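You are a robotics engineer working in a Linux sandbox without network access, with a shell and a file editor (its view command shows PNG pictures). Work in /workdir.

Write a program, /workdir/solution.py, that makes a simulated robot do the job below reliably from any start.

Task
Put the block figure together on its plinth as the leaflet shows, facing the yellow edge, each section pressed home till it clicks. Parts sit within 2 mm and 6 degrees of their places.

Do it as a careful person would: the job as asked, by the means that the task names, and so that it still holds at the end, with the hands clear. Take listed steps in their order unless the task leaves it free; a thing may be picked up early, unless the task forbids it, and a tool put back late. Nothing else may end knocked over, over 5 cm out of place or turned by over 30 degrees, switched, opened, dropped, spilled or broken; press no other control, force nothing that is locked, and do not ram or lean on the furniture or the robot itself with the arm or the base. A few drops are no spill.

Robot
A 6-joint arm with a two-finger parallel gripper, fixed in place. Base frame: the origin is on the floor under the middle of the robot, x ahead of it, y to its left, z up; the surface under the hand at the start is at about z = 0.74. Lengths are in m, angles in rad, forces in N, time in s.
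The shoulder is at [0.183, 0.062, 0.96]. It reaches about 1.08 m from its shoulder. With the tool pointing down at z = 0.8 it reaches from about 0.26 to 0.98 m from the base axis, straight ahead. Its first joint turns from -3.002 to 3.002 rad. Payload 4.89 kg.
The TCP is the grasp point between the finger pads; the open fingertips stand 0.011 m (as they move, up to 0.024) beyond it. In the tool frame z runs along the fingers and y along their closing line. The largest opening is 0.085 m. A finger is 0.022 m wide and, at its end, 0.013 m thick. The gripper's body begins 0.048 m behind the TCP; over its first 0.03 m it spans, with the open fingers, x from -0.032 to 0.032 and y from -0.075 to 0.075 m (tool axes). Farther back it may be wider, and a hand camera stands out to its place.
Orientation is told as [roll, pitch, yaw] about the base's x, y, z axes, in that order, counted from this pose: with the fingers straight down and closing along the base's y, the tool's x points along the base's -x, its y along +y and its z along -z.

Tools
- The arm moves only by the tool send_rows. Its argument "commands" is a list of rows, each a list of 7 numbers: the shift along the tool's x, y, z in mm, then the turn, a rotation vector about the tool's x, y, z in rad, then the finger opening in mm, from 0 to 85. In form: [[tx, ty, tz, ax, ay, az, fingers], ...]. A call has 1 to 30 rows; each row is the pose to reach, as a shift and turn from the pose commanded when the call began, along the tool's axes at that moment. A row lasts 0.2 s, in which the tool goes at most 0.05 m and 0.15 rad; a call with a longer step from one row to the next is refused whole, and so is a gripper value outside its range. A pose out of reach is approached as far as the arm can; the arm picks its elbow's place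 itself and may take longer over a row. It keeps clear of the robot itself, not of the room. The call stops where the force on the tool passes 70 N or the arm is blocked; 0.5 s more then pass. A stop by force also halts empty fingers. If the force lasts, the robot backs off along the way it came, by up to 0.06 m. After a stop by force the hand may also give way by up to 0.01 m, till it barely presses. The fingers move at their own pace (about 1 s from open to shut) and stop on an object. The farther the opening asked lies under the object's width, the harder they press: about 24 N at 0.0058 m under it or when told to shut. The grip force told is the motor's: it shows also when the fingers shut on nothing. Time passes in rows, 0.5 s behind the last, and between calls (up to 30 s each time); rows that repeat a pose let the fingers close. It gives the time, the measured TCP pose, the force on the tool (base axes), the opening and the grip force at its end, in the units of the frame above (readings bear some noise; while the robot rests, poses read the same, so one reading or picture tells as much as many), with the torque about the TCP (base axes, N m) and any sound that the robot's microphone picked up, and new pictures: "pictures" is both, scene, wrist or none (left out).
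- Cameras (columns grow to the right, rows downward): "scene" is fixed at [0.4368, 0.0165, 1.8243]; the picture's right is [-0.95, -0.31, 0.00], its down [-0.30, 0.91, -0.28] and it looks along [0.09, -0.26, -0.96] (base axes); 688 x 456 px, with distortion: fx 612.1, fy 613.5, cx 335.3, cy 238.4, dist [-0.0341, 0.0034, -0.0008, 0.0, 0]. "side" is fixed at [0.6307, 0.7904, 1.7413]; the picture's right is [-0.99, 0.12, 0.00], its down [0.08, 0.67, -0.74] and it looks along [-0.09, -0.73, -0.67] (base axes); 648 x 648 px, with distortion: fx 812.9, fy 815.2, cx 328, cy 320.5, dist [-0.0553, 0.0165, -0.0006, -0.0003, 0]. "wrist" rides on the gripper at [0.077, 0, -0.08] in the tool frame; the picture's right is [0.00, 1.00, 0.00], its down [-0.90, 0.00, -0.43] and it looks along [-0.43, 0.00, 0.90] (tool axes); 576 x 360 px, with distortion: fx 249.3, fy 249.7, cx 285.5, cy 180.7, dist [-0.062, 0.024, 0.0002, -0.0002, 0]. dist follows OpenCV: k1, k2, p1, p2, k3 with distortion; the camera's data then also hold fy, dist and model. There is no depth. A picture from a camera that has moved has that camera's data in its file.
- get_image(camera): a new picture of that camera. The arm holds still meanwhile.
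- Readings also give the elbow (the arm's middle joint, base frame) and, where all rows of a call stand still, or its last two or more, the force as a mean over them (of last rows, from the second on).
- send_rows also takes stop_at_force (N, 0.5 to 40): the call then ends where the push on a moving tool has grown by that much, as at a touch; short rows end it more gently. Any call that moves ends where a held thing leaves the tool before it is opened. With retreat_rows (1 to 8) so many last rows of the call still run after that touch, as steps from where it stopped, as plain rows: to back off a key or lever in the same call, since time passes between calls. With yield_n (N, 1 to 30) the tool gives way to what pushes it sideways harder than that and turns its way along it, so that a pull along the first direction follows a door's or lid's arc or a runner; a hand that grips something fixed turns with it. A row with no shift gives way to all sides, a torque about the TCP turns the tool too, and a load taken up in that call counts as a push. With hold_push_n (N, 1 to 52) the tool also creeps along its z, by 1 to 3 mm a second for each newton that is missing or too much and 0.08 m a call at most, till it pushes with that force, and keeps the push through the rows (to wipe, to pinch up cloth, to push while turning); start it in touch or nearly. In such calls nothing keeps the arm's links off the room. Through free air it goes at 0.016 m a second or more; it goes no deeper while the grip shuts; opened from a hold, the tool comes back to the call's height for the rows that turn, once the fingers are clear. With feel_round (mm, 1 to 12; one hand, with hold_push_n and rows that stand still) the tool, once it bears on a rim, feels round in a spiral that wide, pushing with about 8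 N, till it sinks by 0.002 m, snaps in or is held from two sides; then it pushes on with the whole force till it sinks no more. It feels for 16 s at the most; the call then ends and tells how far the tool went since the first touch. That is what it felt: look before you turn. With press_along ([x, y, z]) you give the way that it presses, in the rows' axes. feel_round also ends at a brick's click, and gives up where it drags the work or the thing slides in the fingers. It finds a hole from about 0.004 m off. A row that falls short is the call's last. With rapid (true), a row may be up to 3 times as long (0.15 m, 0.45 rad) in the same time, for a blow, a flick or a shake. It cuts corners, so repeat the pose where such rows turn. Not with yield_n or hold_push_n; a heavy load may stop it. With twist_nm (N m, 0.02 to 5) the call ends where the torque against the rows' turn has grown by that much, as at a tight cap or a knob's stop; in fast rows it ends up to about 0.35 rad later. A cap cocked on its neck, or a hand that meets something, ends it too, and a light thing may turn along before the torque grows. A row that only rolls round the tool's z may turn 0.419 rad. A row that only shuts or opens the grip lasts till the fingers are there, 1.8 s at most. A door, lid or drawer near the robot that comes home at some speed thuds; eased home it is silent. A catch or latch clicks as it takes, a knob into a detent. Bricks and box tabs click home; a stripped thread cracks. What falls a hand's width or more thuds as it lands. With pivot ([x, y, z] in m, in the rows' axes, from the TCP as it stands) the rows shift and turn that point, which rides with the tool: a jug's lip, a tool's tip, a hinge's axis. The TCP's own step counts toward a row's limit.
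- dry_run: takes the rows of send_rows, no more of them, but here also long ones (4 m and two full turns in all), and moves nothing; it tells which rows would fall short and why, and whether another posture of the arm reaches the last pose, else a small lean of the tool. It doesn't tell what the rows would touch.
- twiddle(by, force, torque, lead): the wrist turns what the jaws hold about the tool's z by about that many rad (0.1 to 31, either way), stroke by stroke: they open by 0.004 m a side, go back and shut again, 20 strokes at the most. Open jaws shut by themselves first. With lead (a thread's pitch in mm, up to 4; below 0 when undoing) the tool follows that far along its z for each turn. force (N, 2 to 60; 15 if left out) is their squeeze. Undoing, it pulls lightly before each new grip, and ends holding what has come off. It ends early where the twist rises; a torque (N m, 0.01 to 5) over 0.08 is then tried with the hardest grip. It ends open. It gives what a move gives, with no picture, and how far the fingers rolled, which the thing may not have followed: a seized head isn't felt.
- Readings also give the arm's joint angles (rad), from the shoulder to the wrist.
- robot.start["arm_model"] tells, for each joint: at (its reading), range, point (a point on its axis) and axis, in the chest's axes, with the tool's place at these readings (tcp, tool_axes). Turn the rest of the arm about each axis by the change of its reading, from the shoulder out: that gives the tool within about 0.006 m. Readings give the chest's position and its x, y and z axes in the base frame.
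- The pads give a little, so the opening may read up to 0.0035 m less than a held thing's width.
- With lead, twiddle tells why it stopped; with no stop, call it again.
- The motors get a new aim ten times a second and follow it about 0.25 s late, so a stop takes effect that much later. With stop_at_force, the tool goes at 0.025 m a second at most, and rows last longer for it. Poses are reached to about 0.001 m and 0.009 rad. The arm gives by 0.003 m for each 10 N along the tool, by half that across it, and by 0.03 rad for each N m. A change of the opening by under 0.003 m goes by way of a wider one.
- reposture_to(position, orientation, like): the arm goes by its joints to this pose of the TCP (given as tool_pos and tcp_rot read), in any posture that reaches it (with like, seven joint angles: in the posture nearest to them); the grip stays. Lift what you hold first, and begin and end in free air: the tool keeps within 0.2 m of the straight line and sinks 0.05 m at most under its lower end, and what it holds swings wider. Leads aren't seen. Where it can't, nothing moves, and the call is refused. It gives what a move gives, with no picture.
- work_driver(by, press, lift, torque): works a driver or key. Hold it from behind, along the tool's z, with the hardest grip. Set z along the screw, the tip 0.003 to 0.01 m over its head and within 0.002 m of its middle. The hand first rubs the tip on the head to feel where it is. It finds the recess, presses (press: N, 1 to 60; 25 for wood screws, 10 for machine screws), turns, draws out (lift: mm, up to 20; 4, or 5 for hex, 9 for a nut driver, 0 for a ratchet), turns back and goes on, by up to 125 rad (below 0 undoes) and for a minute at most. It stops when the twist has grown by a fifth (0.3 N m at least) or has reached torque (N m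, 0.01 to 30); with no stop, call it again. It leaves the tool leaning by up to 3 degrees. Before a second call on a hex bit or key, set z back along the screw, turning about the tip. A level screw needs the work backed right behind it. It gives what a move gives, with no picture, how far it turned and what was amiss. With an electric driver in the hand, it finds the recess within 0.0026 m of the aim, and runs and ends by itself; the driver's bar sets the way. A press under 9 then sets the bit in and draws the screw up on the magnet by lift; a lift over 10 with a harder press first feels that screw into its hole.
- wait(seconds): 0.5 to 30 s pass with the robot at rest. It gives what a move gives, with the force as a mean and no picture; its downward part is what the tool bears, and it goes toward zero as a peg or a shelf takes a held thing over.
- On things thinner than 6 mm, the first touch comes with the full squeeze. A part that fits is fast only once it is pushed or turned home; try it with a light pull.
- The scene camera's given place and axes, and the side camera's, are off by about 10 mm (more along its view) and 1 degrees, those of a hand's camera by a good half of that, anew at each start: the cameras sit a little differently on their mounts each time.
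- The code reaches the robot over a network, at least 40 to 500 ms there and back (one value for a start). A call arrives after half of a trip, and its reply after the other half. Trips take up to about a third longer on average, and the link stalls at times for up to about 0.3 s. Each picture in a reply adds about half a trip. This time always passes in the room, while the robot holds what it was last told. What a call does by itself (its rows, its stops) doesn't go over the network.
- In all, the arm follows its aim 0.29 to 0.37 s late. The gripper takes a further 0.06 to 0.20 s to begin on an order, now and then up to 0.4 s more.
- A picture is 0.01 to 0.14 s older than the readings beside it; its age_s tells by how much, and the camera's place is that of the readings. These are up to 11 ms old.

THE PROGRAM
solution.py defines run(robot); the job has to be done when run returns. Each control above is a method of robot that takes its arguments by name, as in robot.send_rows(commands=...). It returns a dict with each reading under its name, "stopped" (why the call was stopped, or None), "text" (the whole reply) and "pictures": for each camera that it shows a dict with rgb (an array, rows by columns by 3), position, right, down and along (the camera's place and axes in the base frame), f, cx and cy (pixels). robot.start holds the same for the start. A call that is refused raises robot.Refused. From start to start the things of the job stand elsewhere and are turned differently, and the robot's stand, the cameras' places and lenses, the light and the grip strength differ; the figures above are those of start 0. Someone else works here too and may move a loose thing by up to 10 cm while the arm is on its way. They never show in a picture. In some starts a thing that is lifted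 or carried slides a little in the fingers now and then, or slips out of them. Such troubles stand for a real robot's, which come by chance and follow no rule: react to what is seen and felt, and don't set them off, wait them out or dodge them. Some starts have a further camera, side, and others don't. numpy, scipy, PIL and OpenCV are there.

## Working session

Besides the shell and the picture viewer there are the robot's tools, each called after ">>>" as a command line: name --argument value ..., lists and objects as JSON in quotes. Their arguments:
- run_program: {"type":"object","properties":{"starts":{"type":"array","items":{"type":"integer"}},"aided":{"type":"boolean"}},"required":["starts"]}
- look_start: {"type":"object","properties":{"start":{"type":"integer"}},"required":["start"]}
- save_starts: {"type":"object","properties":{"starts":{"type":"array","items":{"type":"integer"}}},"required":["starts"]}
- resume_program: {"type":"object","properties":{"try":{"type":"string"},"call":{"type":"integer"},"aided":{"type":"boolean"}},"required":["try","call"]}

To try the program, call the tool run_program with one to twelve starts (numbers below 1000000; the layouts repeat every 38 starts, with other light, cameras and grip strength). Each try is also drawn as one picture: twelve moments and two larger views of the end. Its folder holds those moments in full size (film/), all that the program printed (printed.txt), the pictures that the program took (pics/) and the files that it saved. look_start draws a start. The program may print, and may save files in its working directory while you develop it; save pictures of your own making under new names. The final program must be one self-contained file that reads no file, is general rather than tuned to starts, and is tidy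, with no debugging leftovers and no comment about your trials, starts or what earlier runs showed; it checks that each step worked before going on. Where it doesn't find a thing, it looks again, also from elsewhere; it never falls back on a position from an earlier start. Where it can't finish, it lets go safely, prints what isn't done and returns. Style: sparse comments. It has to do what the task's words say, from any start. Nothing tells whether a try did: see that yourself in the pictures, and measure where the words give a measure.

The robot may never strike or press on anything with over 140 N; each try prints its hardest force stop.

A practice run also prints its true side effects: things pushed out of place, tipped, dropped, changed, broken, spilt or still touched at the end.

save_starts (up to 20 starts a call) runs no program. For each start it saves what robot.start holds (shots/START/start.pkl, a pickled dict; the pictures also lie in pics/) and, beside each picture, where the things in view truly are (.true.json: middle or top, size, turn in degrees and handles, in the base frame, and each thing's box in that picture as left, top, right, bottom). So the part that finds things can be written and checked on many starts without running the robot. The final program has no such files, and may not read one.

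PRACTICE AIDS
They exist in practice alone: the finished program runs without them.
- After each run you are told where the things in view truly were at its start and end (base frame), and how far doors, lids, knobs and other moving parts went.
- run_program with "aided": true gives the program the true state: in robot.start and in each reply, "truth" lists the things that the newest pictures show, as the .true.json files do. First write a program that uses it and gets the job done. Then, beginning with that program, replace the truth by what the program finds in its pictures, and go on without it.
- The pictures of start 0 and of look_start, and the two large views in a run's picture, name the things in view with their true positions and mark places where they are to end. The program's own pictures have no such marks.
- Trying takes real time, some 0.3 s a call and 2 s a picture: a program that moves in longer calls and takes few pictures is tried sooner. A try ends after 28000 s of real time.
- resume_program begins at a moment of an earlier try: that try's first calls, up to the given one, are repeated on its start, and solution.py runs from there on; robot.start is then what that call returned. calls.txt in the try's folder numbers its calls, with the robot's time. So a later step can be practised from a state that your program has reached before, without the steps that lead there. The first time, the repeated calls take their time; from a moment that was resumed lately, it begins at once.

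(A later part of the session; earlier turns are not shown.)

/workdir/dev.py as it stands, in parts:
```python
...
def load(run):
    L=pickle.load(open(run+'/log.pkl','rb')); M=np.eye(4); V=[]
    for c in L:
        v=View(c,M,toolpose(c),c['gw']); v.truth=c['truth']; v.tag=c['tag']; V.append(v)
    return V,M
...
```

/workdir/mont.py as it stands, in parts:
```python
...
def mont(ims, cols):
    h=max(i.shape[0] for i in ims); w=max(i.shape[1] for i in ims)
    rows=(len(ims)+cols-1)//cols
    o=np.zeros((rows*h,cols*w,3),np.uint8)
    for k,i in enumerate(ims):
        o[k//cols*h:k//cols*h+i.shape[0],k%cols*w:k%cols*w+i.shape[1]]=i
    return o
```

View /workdir/v/a.png

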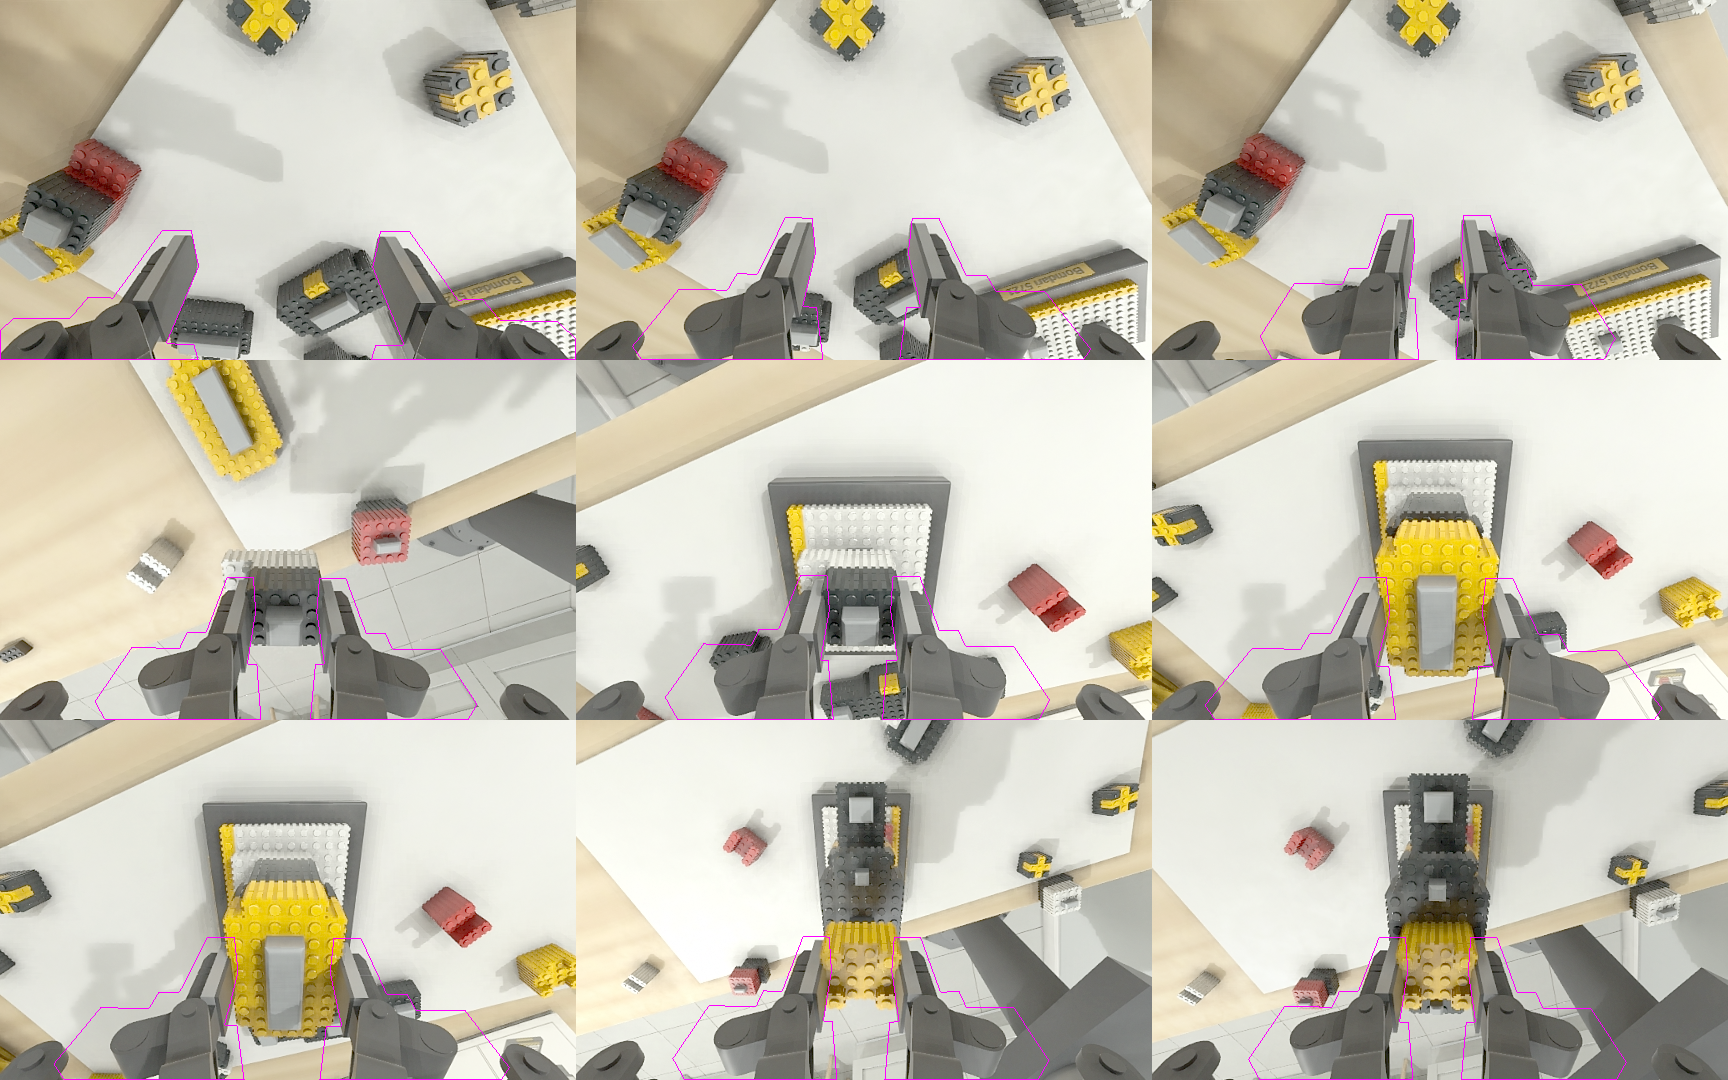

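```bash
cd /workdir && ls && cat src/a_geom.py && cat src/b_view.py
```

```text
base0.py
boot.py
dev.py
ex1.py
ex2.py
ex3.py
ex4.py
leaf.py
mont.py
mounts0.pkl
ov.py
pics
runs
shots
solution.py
src
start0
truth.py
v
"""Builds the block figure on its plinth, section by section, guided by the wrist camera."""
import base64
import itertools
import zlib

import cv2
import numpy as np
from scipy import ndimage
from scipy.spatial import cKDTree
from scipy.spatial.transform import Rotation

MM = 0.001
DEG = np.pi / 180
TABLE = 0.74
EX, EY, EZ = np.eye(3)
TOOL_DOWN = np.diag([-1.0, 1.0, -1.0])


# ---------------------------------------------------------------- poses

def rot(vector):
    return Rotation.from_rotvec(vector).as_matrix()


def rotvec(matrix):
    return Rotation.from_matrix(matrix[:3, :3]).as_rotvec()


def pose(place=(0, 0, 0), axes=np.eye(3)):
    T = np.eye(4)
    T[:3, :3], T[:3, 3] = axes, place
    return T


def inv(T):
    return pose(-T[:3, :3].T @ T[:3, 3], T[:3, :3].T)


def apply(T, points):
    return points @ T[:3, :3].T + T[:3, 3]


def shifted(T, by):
    return pose(T[:3, 3] + by, T[:3, :3])


def unit(v):
    return v / np.maximum(np.linalg.norm(v, axis=-1, keepdims=True), 1e-12)


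def wrap(angle):
    return (angle + np.pi) % (2 * np.pi) - np.pi


def angle_between(A, B):
    return np.arccos(np.clip((np.trace(A[:3, :3].T @ B[:3, :3]) - 1) / 2, -1, 1))


def lean(T):
    return np.arccos(np.clip(T[2, 2], -1, 1))


def blend(A, B, s):
    turn = rot(rotvec(inv(A) @ B) * s)
    return pose(A[:3, 3] + s * (B[:3, 3] - A[:3, 3]), A[:3, :3] @ turn)


def grid(*axes):
    return np.stack(np.meshgrid(*axes, indexing='ij'), -1).reshape(-1, len(axes))


def entry(boxes, origin, rays):
    """Distance along each ray to the first of the boxes (inf if none), and the axis of the face it meets."""
    step = 1 / np.where(np.abs(rays) < 1e-9, 1e-9, rays)
    best, axis = np.full(rays.shape[:-1], np.inf), np.zeros(rays.shape[:-1], int)
    for low, high in boxes:
        a, b = (low - origin) * step, (high - origin) * step
        near, far = np.minimum(a, b), np.maximum(a, b)
        t = np.maximum(np.maximum(near[..., 0], near[..., 1]), near[..., 2])
        out = np.minimum(np.minimum(far[..., 0], far[..., 1]), far[..., 2])
        hit = (t < out) & (t > 0) & (t < best)
        best[hit], axis[hit] = t[hit], near[hit].argmax(-1)
    return best, axis


# ---------------------------------------------------------------- the kit

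BLACK, YELLOW, RED, WHITE, PEG, BASE = range(6)
TOP, SIDE, UNDER = range(3)
CLASSES = 19
PEG_HEIGHT = 9.6


def face_class(colour, axis, sign):
    """Pixel class of a face; 0 is everything that is no part of the kit."""
    return 1 + 3 * colour + np.where(axis == 2, np.where(sign > 0, TOP, UNDER), SIDE)


def colour_of(kind):
    return (kind - 1) // 3


def block(colour, width, depth, z0, z1, x=0, y=0):
    return colour, np.array([[x - width / 2, y - depth / 2, z0], [x + width / 2, y + depth / 2, z1]]) * MM


def pair(colour, width, depth, z0, z1, x, y=0):
    return [block(colour, width, depth, z0, z1, s * x, y) for s in (-1, 1)]


def peg(width, depth, z, x=0):
    return block(PEG, width, depth, z, z + PEG_HEIGHT, x)


class Shape:
    """A section made of blocks: x to the right, y to its back, z up from the middle of its socket."""

    def __init__(self, solids, paint=(), turns=1):
        self.boxes = np.array([box for _, box in solids])
        self.low, self.high = self.boxes[:, 0].min(0), self.boxes[:, 1].max(0)
        self.centre = (self.low + self.high) / 2
        self.radius = np.linalg.norm(self.high - self.low) / 2
        self.corners = np.concatenate([grid(*box.T) for box in self.boxes])
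        self.twins = [pose(axes=rot(EZ * 2 * np.pi * k / turns)) for k in range(turns)]
        blocks = [*solids, *paint]
        self.cuts = [np.unique(np.round([box[:, k] for _, box in blocks], 6)) for k in range(3)]
        self.cells = np.full([len(c) + 1 for c in self.cuts], -1)
        for colour, box in blocks:
            self.cells[tuple(slice(*np.searchsorted(c, box[:, k] + 1e-5)) for k, c in enumerate(self.cuts))] = colour
        self._sample()

    def colour_at(self, points):
        return self.cells[tuple(np.searchsorted(c, points[..., k]) for k, c in enumerate(self.cuts))]

    def _sample(self):
        """Spreads points over the faces, and along the lines where a face or its colour ends."""
        faces, edges = [], []
        spacing = np.clip(self.radius / 6, 4 * MM, 8 * MM)
        for cell in np.argwhere(self.cells >= 0):
            colour = self.cells[tuple(cell)]
            low, high = np.array([c[i - 1:i + 1] for c, i in zip(self.cuts, cell)]).T

            def spread(fixed, pitch):
                counts = [1 if k in fixed else max(1, round((high[k] - low[k]) / pitch)) for k in range(3)]
                return grid(*[[(high if fixed[k] > 0 else low)[k]] if k in fixed
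                              else low[k] + (high[k] - low[k]) * (np.arange(n) + 0.5) / n for k, n in enumerate(counts)])

            for axis, sign in itertools.product(range(3), (-1, 1)):
                normal = sign * np.eye(3, dtype=int)[axis]
                if self.cells[tuple(cell + normal)] >= 0:
                    continue
                kind = face_class(colour, axis, sign)
                points = spread({axis: sign}, spacing)
                area = np.prod(np.delete(high - low, axis)) / len(points)
                faces += [[*p, *normal, area, kind] for p in points]
                for across, side in itertools.product(set(range(3)) - {axis}, (-1, 1)):
                    out = side * np.eye(3, dtype=int)[across]
                    if self.cells[tuple(cell + out)] != colour or self.cells[tuple(cell + out + normal)] >= 0:
                        if high[3 - axis - across] - low[3 - axis - across] > 1.5 * MM:
                            edges += [[*p, *normal, *out, kind] for p in spread({axis: sign, across: side}, spacing / 1.6)]
        faces, edges = np.array(faces), np.array(edges)
        self.points, self.normals, self.areas, self.kinds = faces[:, :3], faces[:, 3:6], faces[:, 6], faces[:, 7].astype(int)
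        self.edge_points, self.edge_normals, self.edge_outward = edges[:, :3], edges[:, 3:6], edges[:, 6:9]
        self.edge_kinds = edges[:, 9].astype(int)

    def cast(self, origin, rays):
        """Distance and pixel class where rays, in the shape's frame, meet it."""
        distance, axis = entry(self.boxes, origin, rays)
        hit = np.isfinite(distance)
        kinds = np.zeros(distance.shape, int)
        d, axis = rays[hit], axis[hit]
        sign = -np.sign(d[np.arange(len(d)), axis])
        colour = self.colour_at(origin + d * distance[hit, None] - np.eye(3)[axis] * sign[:, None] * 2e-5)
        kinds[hit] = np.where(colour >= 0, face_class(colour, axis, sign), 0)
        return np.where(kinds > 0, distance, np.inf), kinds

    def middle(self, T):
        return apply(T, self.centre)

    def gap(self, A, B):
        """How far apart two poses are, as distance and angle, the shape's symmetry allowed for."""
        return np.linalg.norm(self.middle(A) - self.middle(B)), min(angle_between(A @ S, B) for S in self.twins)


def leg(colour):
    return Shape([block(colour, 32, 48, 0, 12, y=-8), block(BLACK, 32, 32, 12, 36), peg(15, 15, 36)],
                 [block(colour, 32, 32, 12, 18)])


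def arm(colour, side):
    return Shape([block(BLACK, 32, 32, 0, 18), block(colour, 32, 32, 18, 42, 8 * side), peg(15, 7, 42, 8 * side)],
                 [block(BLACK, 32, 32, 18, 24, 8 * side)])


def hand(colour):
    return Shape([block(colour, 32, 24, 0, 18), *pair(colour, 8, 24, 18, 30, 12)], turns=2)


PLINTH = Shape([block(BASE, 140, 104, 0, 18), block(WHITE, 112, 80, 18, 24), peg(15, 15, 24, -24), peg(15, 15, 24, 24)],
               [block(YELLOW, 112, 8, 18, 24, y=-36)])
HIP = Shape([block(BLACK, 80, 32, 0, 18), block(BLACK, 64, 48, 0, 18), peg(31, 15, 18)],
            [block(YELLOW, 16, 8, 6, 18, y=-20)])
BELLY = Shape([block(YELLOW, 80, 32, 0, 18), block(YELLOW, 64, 48, 0, 18), peg(47, 15, 18)],
              [*pair(BLACK, 16, 8, 6, 12, 16, -20), *pair(BLACK, 16, 8, 6, 12, 16, 20)], turns=2)
CHEST = Shape([block(BLACK, 160, 32, 0, 24), block(BLACK, 64, 48, 0, 24), *(peg(15, 15, 24, x) for x in (-64, 0, 64))],
              pair(YELLOW, 16, 8, 12, 24, 16, -20))
NECK = Shape([block(YELLOW, 48, 32, 0, 18), peg(31, 15, 18)], turns=2)
SNOUT = Shape([block(BLACK, 64, 32, 0, 18), block(BLACK, 48, 48, 0, 18), block(WHITE, 32, 16, 0, 18, y=-24), peg(47, 15, 18)],
              [block(BLACK, 16, 8, 12, 18, y=-28)])
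BROW = Shape([block(BLACK, 80, 32, 0, 24), block(BLACK, 96, 32, 12, 24), block(BLACK, 64, 48, 0, 24),
              peg(15, 15, 24), peg(7, 7, 24, -36), peg(7, 7, 24, 36)],
             pair(YELLOW, 16, 8, 6, 18, 16, -20))
CROWN = Shape([block(YELLOW, 32, 32, 0, 18), *pair(YELLOW, 8, 8, 18, 24, 12, -12), *pair(YELLOW, 8, 8, 18, 24, 12, 12)], turns=4)
EAR = Shape([block(BLACK, 24, 24, 0, 24)], [block(YELLOW, 24, 8, 12, 24), block(YELLOW, 8, 24, 12, 24)], turns=4)


# ---------------------------------------------------------------- the gripper

def tip_reach(opening):
    """How far the fingertips stand beyond the TCP; the fingers swing on an arc."""
    return np.sqrt(0.05715 ** 2 - (opening / 2 - 0.006) ** 2) - 0.033


def finger_boxes(opening):
    half, tip = opening / 2, tip_reach(opening)
    right = np.array([[[-0.011, half, tip - 0.040], [0.011, half + 0.0135, tip]],
                      [[-0.014, half + 0.001, tip - 0.052], [0.014, half + 0.019, tip - 0.039]],
                      [[-0.014, half + 0.010, tip - 0.064], [0.014, half + 0.035, tip - 0.046]],
                      [[-0.020, half / 2, -0.075], [0.020, half + 0.018, tip - 0.056]],
                      [[-0.014, 0.052, -0.075], [0.014, 0.075, -0.048]]])
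    return np.concatenate([right, np.sort(right * [1, -1, 1], axis=1)])


# ---------------------------------------------------------------- pictures

class View:
    """A picture with its camera. `mount` is the shared correction of the camera's given pose."""

    def __init__(self, picture, mount, tool=None, opening=0.0):
        self.rgb, self.mount, self.tool, self.opening = picture['rgb'], mount, tool, opening
        u, _, vt = np.linalg.svd(np.array([picture['right'], picture['down'], picture['along']], float).T)
        self.given = pose(picture['position'], u @ vt)
        self.focal = np.array([picture['f'], picture.get('fy', picture['f'])])
        self.middle = np.array([picture['cx'], picture['cy']])
        self.dist = np.array(picture.get('dist', np.zeros(5)), float)
        self.size = np.array(self.rgb.shape[1::-1])
        self.maps = None

    @property
    def camera(self):
        return self.given @ self.mount

    @property
    def eye(self):
        return self.camera[:3, 3]

    def _bend(self, x, y):
        k1, k2, p1, p2, k3 = self.dist
        r = np.minimum(x * x + y * y, 3.0)
        gain = 1 + r * (k1 + r * (k2 + r * k3))
        return x * gain + 2 * p1 * x * y + p2 * (r + 2 * x * x), y * gain + p1 * (r + 2 * y * y) + 2 * p2 * x * y

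    def pixels(self, local):
        """Pixels of points in the camera's frame; those behind it land far outside."""
        z = np.maximum(local[..., 2], 1e-4)
        return np.stack(self._bend(local[..., 0] / z, local[..., 1] / z), -1) * self.focal + self.middle

    def project(self, points):
        return self.pixels(apply(inv(self.camera), points))

    def rays(self, pixels):
        aim = (pixels - self.middle) / self.focal
        flat = aim.copy()
        for _ in range(4):
            flat += aim - np.stack(self._bend(flat[..., 0], flat[..., 1]), -1)
        return unit(np.concatenate([flat, np.ones_like(flat[..., :1])], -1)) @ self.camera[:3, :3].T

    def inside(self, pixels, margin=0):
        return ((pixels >= margin) & (pixels <= self.size - 1 - margin)).all(-1)

    def finger_distance(self, rays, margin=1.5 * MM):
        if self.tool is None:
            return np.full(rays.shape[:-1], np.inf)
        back = inv(self.tool)
        grown = finger_boxes(self.opening) + np.array([[-margin], [margin]])
        return entry(grown, apply(back, self.eye), rays @ back[:3, :3].T)[0]

    def trace(self, things, rays):
        """Distance, pixel class and index of the first of the things, each a (shape, pose), that rays meet."""
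        distance, eye = np.full(len(rays), np.inf), self.eye
        kinds, owner = np.zeros(len(rays), int), np.full(len(rays), -1)
        for i, (shape, T) in enumerate(things):
            to = shape.middle(T) - eye
            near = np.flatnonzero(rays @ to > np.sqrt(max(to @ to - shape.radius ** 2, 0)) - 1e-4)
            if len(near):
                d, k = shape.cast(apply(inv(T), eye), rays[near] @ T[:3, :3])
                first = d < distance[near]
                distance[near[first]], kinds[near[first]], owner[near[first]] = d[first], k[first], i
        return distance, kinds, owner

    def outline(self, shape, T, others=()):
        """The visible edge points of a shape: place in it, pixel, outward way in the picture and the two classes."""
        world = apply(T, shape.edge_points)
        sight = unit(world - self.eye)
        pixels = self.project(world)
        keep = (np.sum(sight * (shape.edge_normals @ T[:3, :3].T), 1) < -0.12) & self.inside(pixels, 3)
        local, world, pixels, kinds = shape.edge_points[keep], world[keep], pixels[keep], shape.edge_kinds[keep]
        outward = shape.edge_outward[keep] @ T[:3, :3].T
        along = unit(self.project(world + np.cross(outward, shape.edge_normals[keep] @ T[:3, :3].T) * 1e-4) - pixels)
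        way = along[:, ::-1] * [1, -1]
        way *= np.sign(np.sum(way * (self.project(world + outward * 1e-4) - pixels), 1))[:, None]
        rays = self.rays(np.concatenate([pixels - 1.2 * way, pixels + 1.5 * way]))
        distance, seen, owner = (a.reshape(2, -1) for a in self.trace([(shape, T), *others], rays))
        reach = np.linalg.norm(world - self.eye, axis=1)
        covered = (self.finger_distance(rays).reshape(2, -1) < reach - 4 * MM).any(0)
        keep = ((seen[0] == kinds) & (owner[0] == 0) & (np.abs(distance[0] - reach) < 0.04 * reach) & ~covered
                & (seen[1] != kinds) & (distance[1] > 0.96 * reach))
        return local[keep], pixels[keep], way[keep], kinds[keep], seen[1][keep]
```

```bash
cd /workdir && cat dev.py boot.py base0.py ex3.py ex4.py truth.py mont.py; ls runs; ls runs/008_start46 | head -20
```

```text
import pickle,glob,json,sys,time,os
for f in sorted(glob.glob('/workdir/src/[a-x]_*.py')): exec(compile(open(f).read(),f,'exec'))
from mont import mont
SH={'figure plinth':PLINTH,'white-booted leg':leg(WHITE),'red-booted leg':leg(RED),'hip section':HIP,'belly section':BELLY,'chest section':CHEST,'neck section':NECK,'snout section':SNOUT,'brow section':BROW,'little crown':CROWN,'figure ear':EAR,'white-sleeved arm':arm(WHITE,-1),'red-sleeved arm':arm(RED,1),'white figure hand':hand(WHITE),'red figure hand':hand(RED)}
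def toolpose(c): return pose(c['tool_pos'],Rotation.from_euler('xyz',c['tcp_rot']).as_matrix()@TOOL_DOWN)
def truepose(x):
    s=SH[x['name']]; R=rot(EZ*x['yaw']*DEG); c=s.centre.copy()
    if s is PLINTH: c[1]-=0.0005
    T=pose(np.array(x['centre'])-R@c,R)
    for z in (0.74,0.748):
        if abs(T[2,3]-z)<0.0012: T[2,3]=z-0.0001
    return T
def load(run):
    L=pickle.load(open(run+'/log.pkl','rb')); M=np.eye(4); V=[]
    for c in L:
        v=View(c,M,toolpose(c),c['gw']); v.truth=c['truth']; v.tag=c['tag']; V.append(v)
    return V,M
def draw(v,things,f=4,box=None,gamma=0.7):
    im=((v.rgb[...,::-1]/255.)**gamma*255).astype(np.uint8)
    x0,y0,x1,y1=box if box is not None else (0,0,*v.size)
    im=cv2.copyMakeBorder(im,300,300,300,300,0)[y0+300:y1+300,x0+300:x1+300]
    im=cv2.resize(im,None,fx=f,fy=f,interpolation=cv2.INTER_CUBIC)
    for i,(s,T) in enumerate(things):
        _,p,w,k,o=v.outline(s,T,things[:i]+things[i+1:])
        for q in p: cv2.circle(im,tuple(np.round((q-[x0,y0]+.5)*f-.5).astype(int)),1,(255,0,255),-1)
    return im
def crop(v,s,T,things=None,size=(400,300),k=1.15):
    c=v.project(s.middle(T)); r=s.radius/np.linalg.norm(s.middle(T)-v.eye)*v.focal[0]*k
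    w=int(r)+1; h=int(w*size[1]/size[0]); c=np.clip(c,-50,v.size+50).astype(int); w=min(w,240);h=min(h,180)
    return cv2.resize(draw(v,things if things is not None else [(s,T)],size[0]/(2*w),(c[0]-w,c[1]-h,c[0]+w,c[1]+h)),size)
from dev import *
def colour_edges(v,px,way,w):
    if not hasattr(v,'lab'):
        v.lab=cv2.GaussianBlur(np.sqrt(v.rgb.astype('f')/255),(0,0),0.9)
    t=np.arange(-w-1,w+1.01,0.5); P=(px[:,None]+way[:,None]*t[:,None]).astype('f')
    al=way[:,::-1]*[1,-1]; pr=0
    for k in (-2,0,2):
        Q=(P+al[:,None]*k).astype('f'); pr=pr+cv2.remap(v.lab,Q[...,0],Q[...,1],cv2.INTER_LINEAR,borderMode=cv2.BORDER_REPLICATE)/3
    g=np.linalg.norm(pr[:,4:]-pr[:,:-4],axis=-1); t=t[2:-2]
    i=(g*np.exp(-.5*(t/w)**2)).argmax(1); return t[i],np.minimum(g[np.arange(len(i)),i]/.2,1)**2
def calib(V,M,sched=((12,1),(8,1),(6,0),(4,0),(3,0),(3,0))):
    for w,far in sched:
        obs=[]
        for v in V:
            th=[(SH[x['name']],truepose(x)) for x in v.truth if x['tilt']==0]
            X=[];Pp=[];W=[];Q=[]
            for i,(s,T) in enumerate(th):
                if not v.inside(v.project(s.middle(T))) or (far and np.linalg.norm(s.middle(T)-v.eye)<.2): continue
                l,p,way,a,b=v.outline(s,T,th[:i]+th[i+1:]); k=colour_of(a)!=colour_of(b)
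                k&=~((colour_of(a)==WHITE)&(b==0))
                if k.sum()<5: continue
                l,p,way=l[k],p[k],way[k]
                o,q=colour_edges(v,p,way,w); X.append(apply(T,l));Pp.append(p+way*o[:,None]);W.append(way);Q.append(q)
            if X: obs.append((v,apply(inv(v.given),np.concatenate(X)),np.concatenate(Pp),np.concatenate(W),np.concatenate(Q)))
        q=np.concatenate([o[4] for o in obs])
        def res(m): return np.concatenate([np.sum((v.pixels(apply(inv(m),X))-p)*way,1) for v,X,p,way,_ in obs])
        for it in range(5):
            r=res(M); J=np.stack([(res(M@pose(e[:3],rot(e[3:])))-r)/1e-5 for e in np.eye(6)*1e-5],1)
            ww=q/(1+(r/(w/4))**2); d=-np.linalg.solve(J.T@(J*ww[:,None]),J.T@(ww*r)); M[:]=M@pose(d[:3],rot(d[3:]))
    return np.median(np.abs(r[q>.5]))
if __name__=='__main__':
    out={}
    for run in sorted(glob.glob('runs/00[78]_*'))+['runs/005_start5']:
        V,M=load(run)
        if '005' in run: M[:]=np.eye(4); e=calib(V[::2],M,((14,1),(10,1),(8,0),(6,0),(4,0),(3,0),(3,0)))
        else: e=calib(V[:16],M)
        print(run,np.round(M[:3,3]*1000,1),np.round(rotvec(M)/DEG,2),round(e,2),flush=True); out[run]=M.copy()
    pickle.dump(out,open('mounts0.pkl','wb'))
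import numpy as np, cv2, pickle
from scipy.spatial.transform import Rotation as Rot, Slerp
R0=np.diag([-1.,1,-1])
def rmat(rpy): return Rot.from_euler('xyz',rpy).as_matrix()@R0
def rpy_of(R): return Rot.from_matrix(R@R0.T).as_euler('xyz')
def Rz(a): return Rot.from_euler('z',a).as_matrix()
def Ry(a): return Rot.from_euler('y',a).as_matrix()
def Rx(a): return Rot.from_euler('x',a).as_matrix()
def camR(c): return np.array([c['right'],c['down'],c['along']],float).T
def camK(c): return np.array([[c['f'],0,c['cx']],[0,c['fy'],c['cy']],[0,0,1.]])
def ray(c,uv):
    n=cv2.undistortPoints(np.array(uv,float).reshape(-1,1,2),camK(c),np.array(c['dist'],float)).reshape(-1,2)
    d=np.c_[n,np.ones(len(n))]@camR(c).T
    return d/np.linalg.norm(d,axis=1,keepdims=True)
def proj(c,P):
    q=(np.array(P,float).reshape(-1,3)-c['position'])@camR(c)
    return cv2.projectPoints(q,np.zeros(3),np.zeros(3),camK(c),np.array(c['dist'],float))[0].reshape(-1,2)
def tri(obs):
    A=np.zeros((3,3));b=np.zeros(3)
    for c,uv in obs:
        d=ray(c,uv)[0];M=np.eye(3)-np.outer(d,d);A+=M;b+=M@c['position']
    return np.linalg.solve(A,b)
CAM_P=np.array([0.077,0,-0.08]); CAM_R=np.array([[0,1,0],[-0.9028,0,-0.4301],[-0.4301,0,0.9028]]).T
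class Arm:
    def __init__(s,robot):
        s.r=robot; s.last=robot.start; s.g=min(85,s.last['gripper_width']*1000); s.log=[]
    @property
    def p(s): return np.array(s.last['tool_pos'])
    @property
    def R(s): return rmat(s.last['tcp_rot'])
    def rows(s,p,R,g,step=0.045,astep=0.14):
        d=s.R.T@(np.array(p)-s.p); w=Rot.from_matrix(s.R.T@R).as_rotvec()
        n=int(max(1,np.ceil(np.linalg.norm(d)/step),np.ceil(np.linalg.norm(w)/astep)))
        return [[*(d*1000*k/n),*(w*k/n),g] for k in range(1,n+1)]
    def go(s,p,R,g=None,step=0.045,hold=0,**kw):
        if g is not None: s.g=g
        while True:
            rows=s.rows(p,R,s.g,step)
            if len(rows)+hold<=30: break
            s.last=s.r.send_rows(commands=[[float(x) for x in r] for r in rows[:25]])
            if s.last['stopped']: return s.last
        rows+= [rows[-1]]*hold
        s.last=s.r.send_rows(commands=[[float(x) for x in r] for r in rows],**kw)
        return s.last
    def shot(s,tag,cam='wrist'):
        r=s.r.get_image(camera=cam)
        c=dict(r['pictures'][cam]); c['tag']=tag; c['tool_pos']=s.last['tool_pos']; c['tcp_rot']=s.last['tcp_rot']; c['q']=s.last['joint angles'];c['gw']=s.last['gripper_width']
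        c['truth']=r.get('truth')
        s.log.append(c); return c
    def save(s,name='log.pkl'): pickle.dump(s.log,open(name,'wb'))
import time
def tip(w): return 0.011+np.sqrt(.05715**2-(w/2-.006)**2)-.044
def wrap(a): return (a+np.pi)%(2*np.pi)-np.pi
def az(p): return np.arctan2(p[1],p[0]-0.06)-0.2
def goyaw(a,p,y,g=None,**kw):
    while True:
        cur=a.last['tcp_rot'][2]; rel=wrap(cur-az(a.p)); dy=wrap(y-az(p))-rel+az(p)-az(a.p)
        if abs(dy)<2.8: break
        a.go((a.p+p)/2,Rz(cur+dy/2)@R0)
    return a.go(p,Rz(y)@R0,g,**kw)
def brief(t,r): print(t,round(time.time()%1000,1),{k:v for k,v in r.items() if k not in('text','pictures','truth','chest position','chest axes','elbow','joint angles')})
def run(robot):
    a=Arm(robot)
    T={}
    for x in robot.start['truth']: T.setdefault(x['name'],[]).append(x)
    for w in (85,48,24,0):
        goyaw(a,np.array([0.47,-0.37,0.748+tip(w/1000)+0.01]),0,w,hold=5)
        r=a.go(a.p-[0,0,0.02],a.R,step=0.001,stop_at_force=4); brief(('touch',w,tip(w/1000)+.748),r)
        r=robot.wait(seconds=0.5); a.last=r; brief('w',r)
        a.go(a.p+[0,0,0.05],a.R)
        a.shot('fingers')
    pl=T['figure plinth'][0]; Yp=np.radians(pl['yaw']); Op=np.array([*pl['centre'][:2],0.748])+Rz(Yp)@[0,0.0005,0]
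    plan=[('white-booted leg',(-20,0,24),(0,8),(0,0),18,32),('red-booted leg',(20,0,24),(0,8),(0,0),18,32),('hip section',(0,0,60),(0,0),(0,0),3,48),
     ('belly section',(0,0,78),(0,0),(0,0),3,48),('chest section',(0,0,96),(0,0),(0,0),4,48),('neck section',(0,0,120),(0,0),(0,0),3,32),
     ('snout section',(0,0,138),(0,4),(0,-4),3,56),('brow section',(0,0,156),(0,0),(0,0),4,48),('little crown',(0,0,180),(0,0),(0,0),3,32),
     ('figure ear',(-36,0,180),(0,0),(0,0),4,24),('figure ear',(36,0,180),(0,0),(0,0),4,24),
     ('white-sleeved arm',(-64,0,120),(4,0),(-8,0),22,32),('red-sleeved arm',(64,0,120),(-4,0),(8,0),22,32),
     ('white figure hand',(-72,0,162),(0,0),(0,0),4,24),('red figure hand',(72,0,162),(0,0),(0,0),4,24)]
    top=0.80
    for name,goal,org,gxy,gz,w in plan:
        print('=====',name)
        x=T[name].pop(); Y=np.radians(x['yaw'])
        O=np.array([*x['centre'][:2],x['foot_top_z'][0]])+Rz(Y)@[org[0]/1000,org[1]/1000,0]
        G=np.array([gxy[0]/1000,gxy[1]/1000,gz/1000+tip(w/1000)])
        k=min((0,np.pi),key=lambda k:max(abs(wrap(Y+k-az(O))),abs(wrap(Yp+k-az(Op)))))
        p=O+Rz(Y)@G
        hi=top+0.06
        goyaw(a,np.array([p[0],p[1],hi]),Y+k,min(85,w+20))
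        a.go(p+[0,0,0.05],Rz(Y+k)@R0); a.shot('pre '+name)
        a.go(p,Rz(Y+k)@R0,step=0.02)
        r=a.go(p,Rz(Y+k)@R0,0); brief('grip',r)
        a.go([p[0],p[1],hi],a.R); a.shot('held '+name)
        q=Op+Rz(Yp)@(np.array(goal)/1000+G)
        goyaw(a,np.array([q[0],q[1],hi]),Yp+k)
        a.go(q+[0,0,0.014],Rz(Yp+k)@R0)
        r=a.go(q+[0,0,0.012],Rz(Yp+k)@R0); brief(('hover',q.round(4)),r); a.shot('hover '+name)
        r=a.go(q-[0,0,0.004],Rz(Yp+k)@R0,step=0.001,stop_at_force=5); brief('touch',r)
        r=robot.send_rows(commands=[[0,0,0,0,0,0,0]]*5,hold_push_n=25,feel_round=3); a.last=r; brief('feel',r); print(r['text'])
        a.shot('in '+name)
        r=a.go(a.p,a.R,min(85,w+16)); brief('open',r)
        top=max(top,0.748+goal[2]/1000+x['size'][2])
        a.go([q[0],q[1],top+0.05],a.R); c=a.shot('after '+name)
        print([t for t in c['truth'] if t['name'] in(name,'figure plinth')])
    a.save()
import time
def wrap(a): return (a+np.pi)%(2*np.pi)-np.pi
def az(p): return np.arctan2(p[1],p[0]-0.06)-0.2
def run(robot):
    a=Arm(robot); t0=time.time(); print('T',t0%10000)
    T=robot.start['truth']; rng=np.random.default_rng(int(abs(a.p[0]*1e4)+abs(robot.start['pictures']['wrist']['position'][1]*1e5)))
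    U=np.array([.7071,.7071,0]);V=np.array([.7071,-.7071,0])
    C=np.array([x['centre'] for x in T]); u=C@U; v=C@V
    uc,vc=(u.min()+u.max())/2,(v.min()+v.max())/2
    meta=[]
    def view(tgt,yaw,tilt,h,g,roll=0,off=0):
        R=Rz(yaw)@Ry(tilt)@Rx(roll)@R0
        al=R@CAM_R@Rx(off)@[0,0,1]
        cp=tgt+al*(h/al[2]); p=cp-R@CAM_P
        if p[2]<0.84 or max(p@V,cp@V)>v.max()+0.01+0.4*(min(p[2],cp[2])-.84) or (min(p@U,cp@U)<u.min()-0.03 and p[2]<.88) or np.hypot(p[0]-.06,p[1])>0.9 or np.hypot(p[0]-.06,p[1])<0.3: return None
        if abs(wrap(yaw-az(p)))>2.6: return None
        return p,R,g,wrap(yaw-az(p))
    def do(w):
        p,R,g,rel=w
        if abs(rel-a.rel)>2.5: 
            m=(p+a.p)/2; a.go(m,Rz(az(m)+(rel+a.rel)/2)@R0)
        d=a.R.T@(p-a.p); wv=Rot.from_matrix(a.R.T@R).as_rotvec()
        n=int(max(1,np.ceil(np.linalg.norm(d)/0.08),np.ceil(np.linalg.norm(wv)/0.3)))
        a.last=robot.send_rows(commands=[[float(x) for x in (*(d*1000*k/n),*(wv*k/n),g)] for k in list(range(1,n+1))+[n]],rapid=True)
        a.rel=rel; a.g=g
        if a.last['stopped']: print(a.last['stopped'])
        c=a.shot('')
    a.rel=wrap(-az(a.p))
    pts=[(-.24,-.05),(0,-.05),(.24,-.05),(.24,.08),(0,.08),(-.24,.08)]
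    for k,(du,dv) in enumerate(pts):
        tgt=(uc+du)*U+(vc+dv)*V+[0,0,.75]
        w=view(tgt,-np.pi/4+rng.normal()*.2,rng.uniform(0,.3),rng.uniform(.26,.32),85)
        if w: do(w)
    ws=[]
    pl=[x for x in T if x['name']=='figure plinth']
    odd=[x for x in T if x['tilt']>3]; oth=[x for x in T if x['tilt']<=3 and x not in pl]
    lst=pl*3+odd*2+[x for x in odd if x['tilt']>40]*2+[x for x in oth if 'white figure' in x['name']]
    lst+=[oth[i] for i in rng.permutation(len(oth))[:max(3,30-len(lst))]]
    for x in lst:
        for _ in range(50):
            w=view(np.array(x['centre'])+np.r_[rng.normal(size=2)*.012,0],rng.uniform(-np.pi,np.pi),rng.uniform(-.35,.3),rng.uniform(.13,.2),rng.choice([85,85,70,55,45]),rng.normal()*.12)
            if w: ws.append(w); break
    while ws:
        i=min(range(len(ws)),key=lambda i:max(np.linalg.norm(ws[i][0]-a.p)/.08,abs(ws[i][3]-a.rel)/.3)); do(ws.pop(i))
    a.save(); print('T',time.time()%10000,time.time()-t0,len(a.log))
import json,glob
def truth(s):
    out=[]
    for c in ('scene','side','wrist'):
        try: t=json.load(open(f'/workdir/shots/{s}/pics/000_{c}.true.json'))['things']
        except: continue
        for x in t:
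            if not any(o['name']==x['name'] and o['centre']==x['centre'] for o in out): out.append(x)
    return out
import pickle, numpy as np, cv2, sys
def mont(ims, cols):
    h=max(i.shape[0] for i in ims); w=max(i.shape[1] for i in ims)
    rows=(len(ims)+cols-1)//cols
    o=np.zeros((rows*h,cols*w,3),np.uint8)
    for k,i in enumerate(ims):
        o[k//cols*h:k//cols*h+i.shape[0],k%cols*w:k%cols*w+i.shape[1]]=i
    return o
003_start4
004_start5
005_start5
006_start5
007_start38
007_start41
007_start42
007_start44
008_start46
008_start48
008_start49
008_start53
008_start55
008_start63
008_start64
008_start65
008_start67
008_start70
008_start73
008_start75
calls.txt
film
film.png
log.pkl
pics
printed.txt
solution.py
```

View /workdir/start0/pics/000_scene.png

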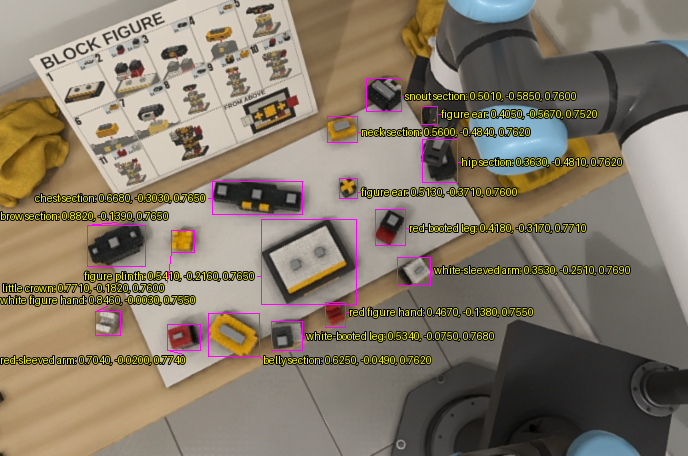

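```bash
cd /workdir && cat > t1.py <<'E'
from dev import *
V,M=load('runs/008_start48')
ims=[cv2.resize(v.rgb[...,::-1],None,fx=.8,fy=.8,interpolation=cv2.INTER_AREA) for v in V[:12]]
cv2.imwrite('v/t1.png',mont(ims,3))
E
python3 t1.py
```

```text
(no output)
```

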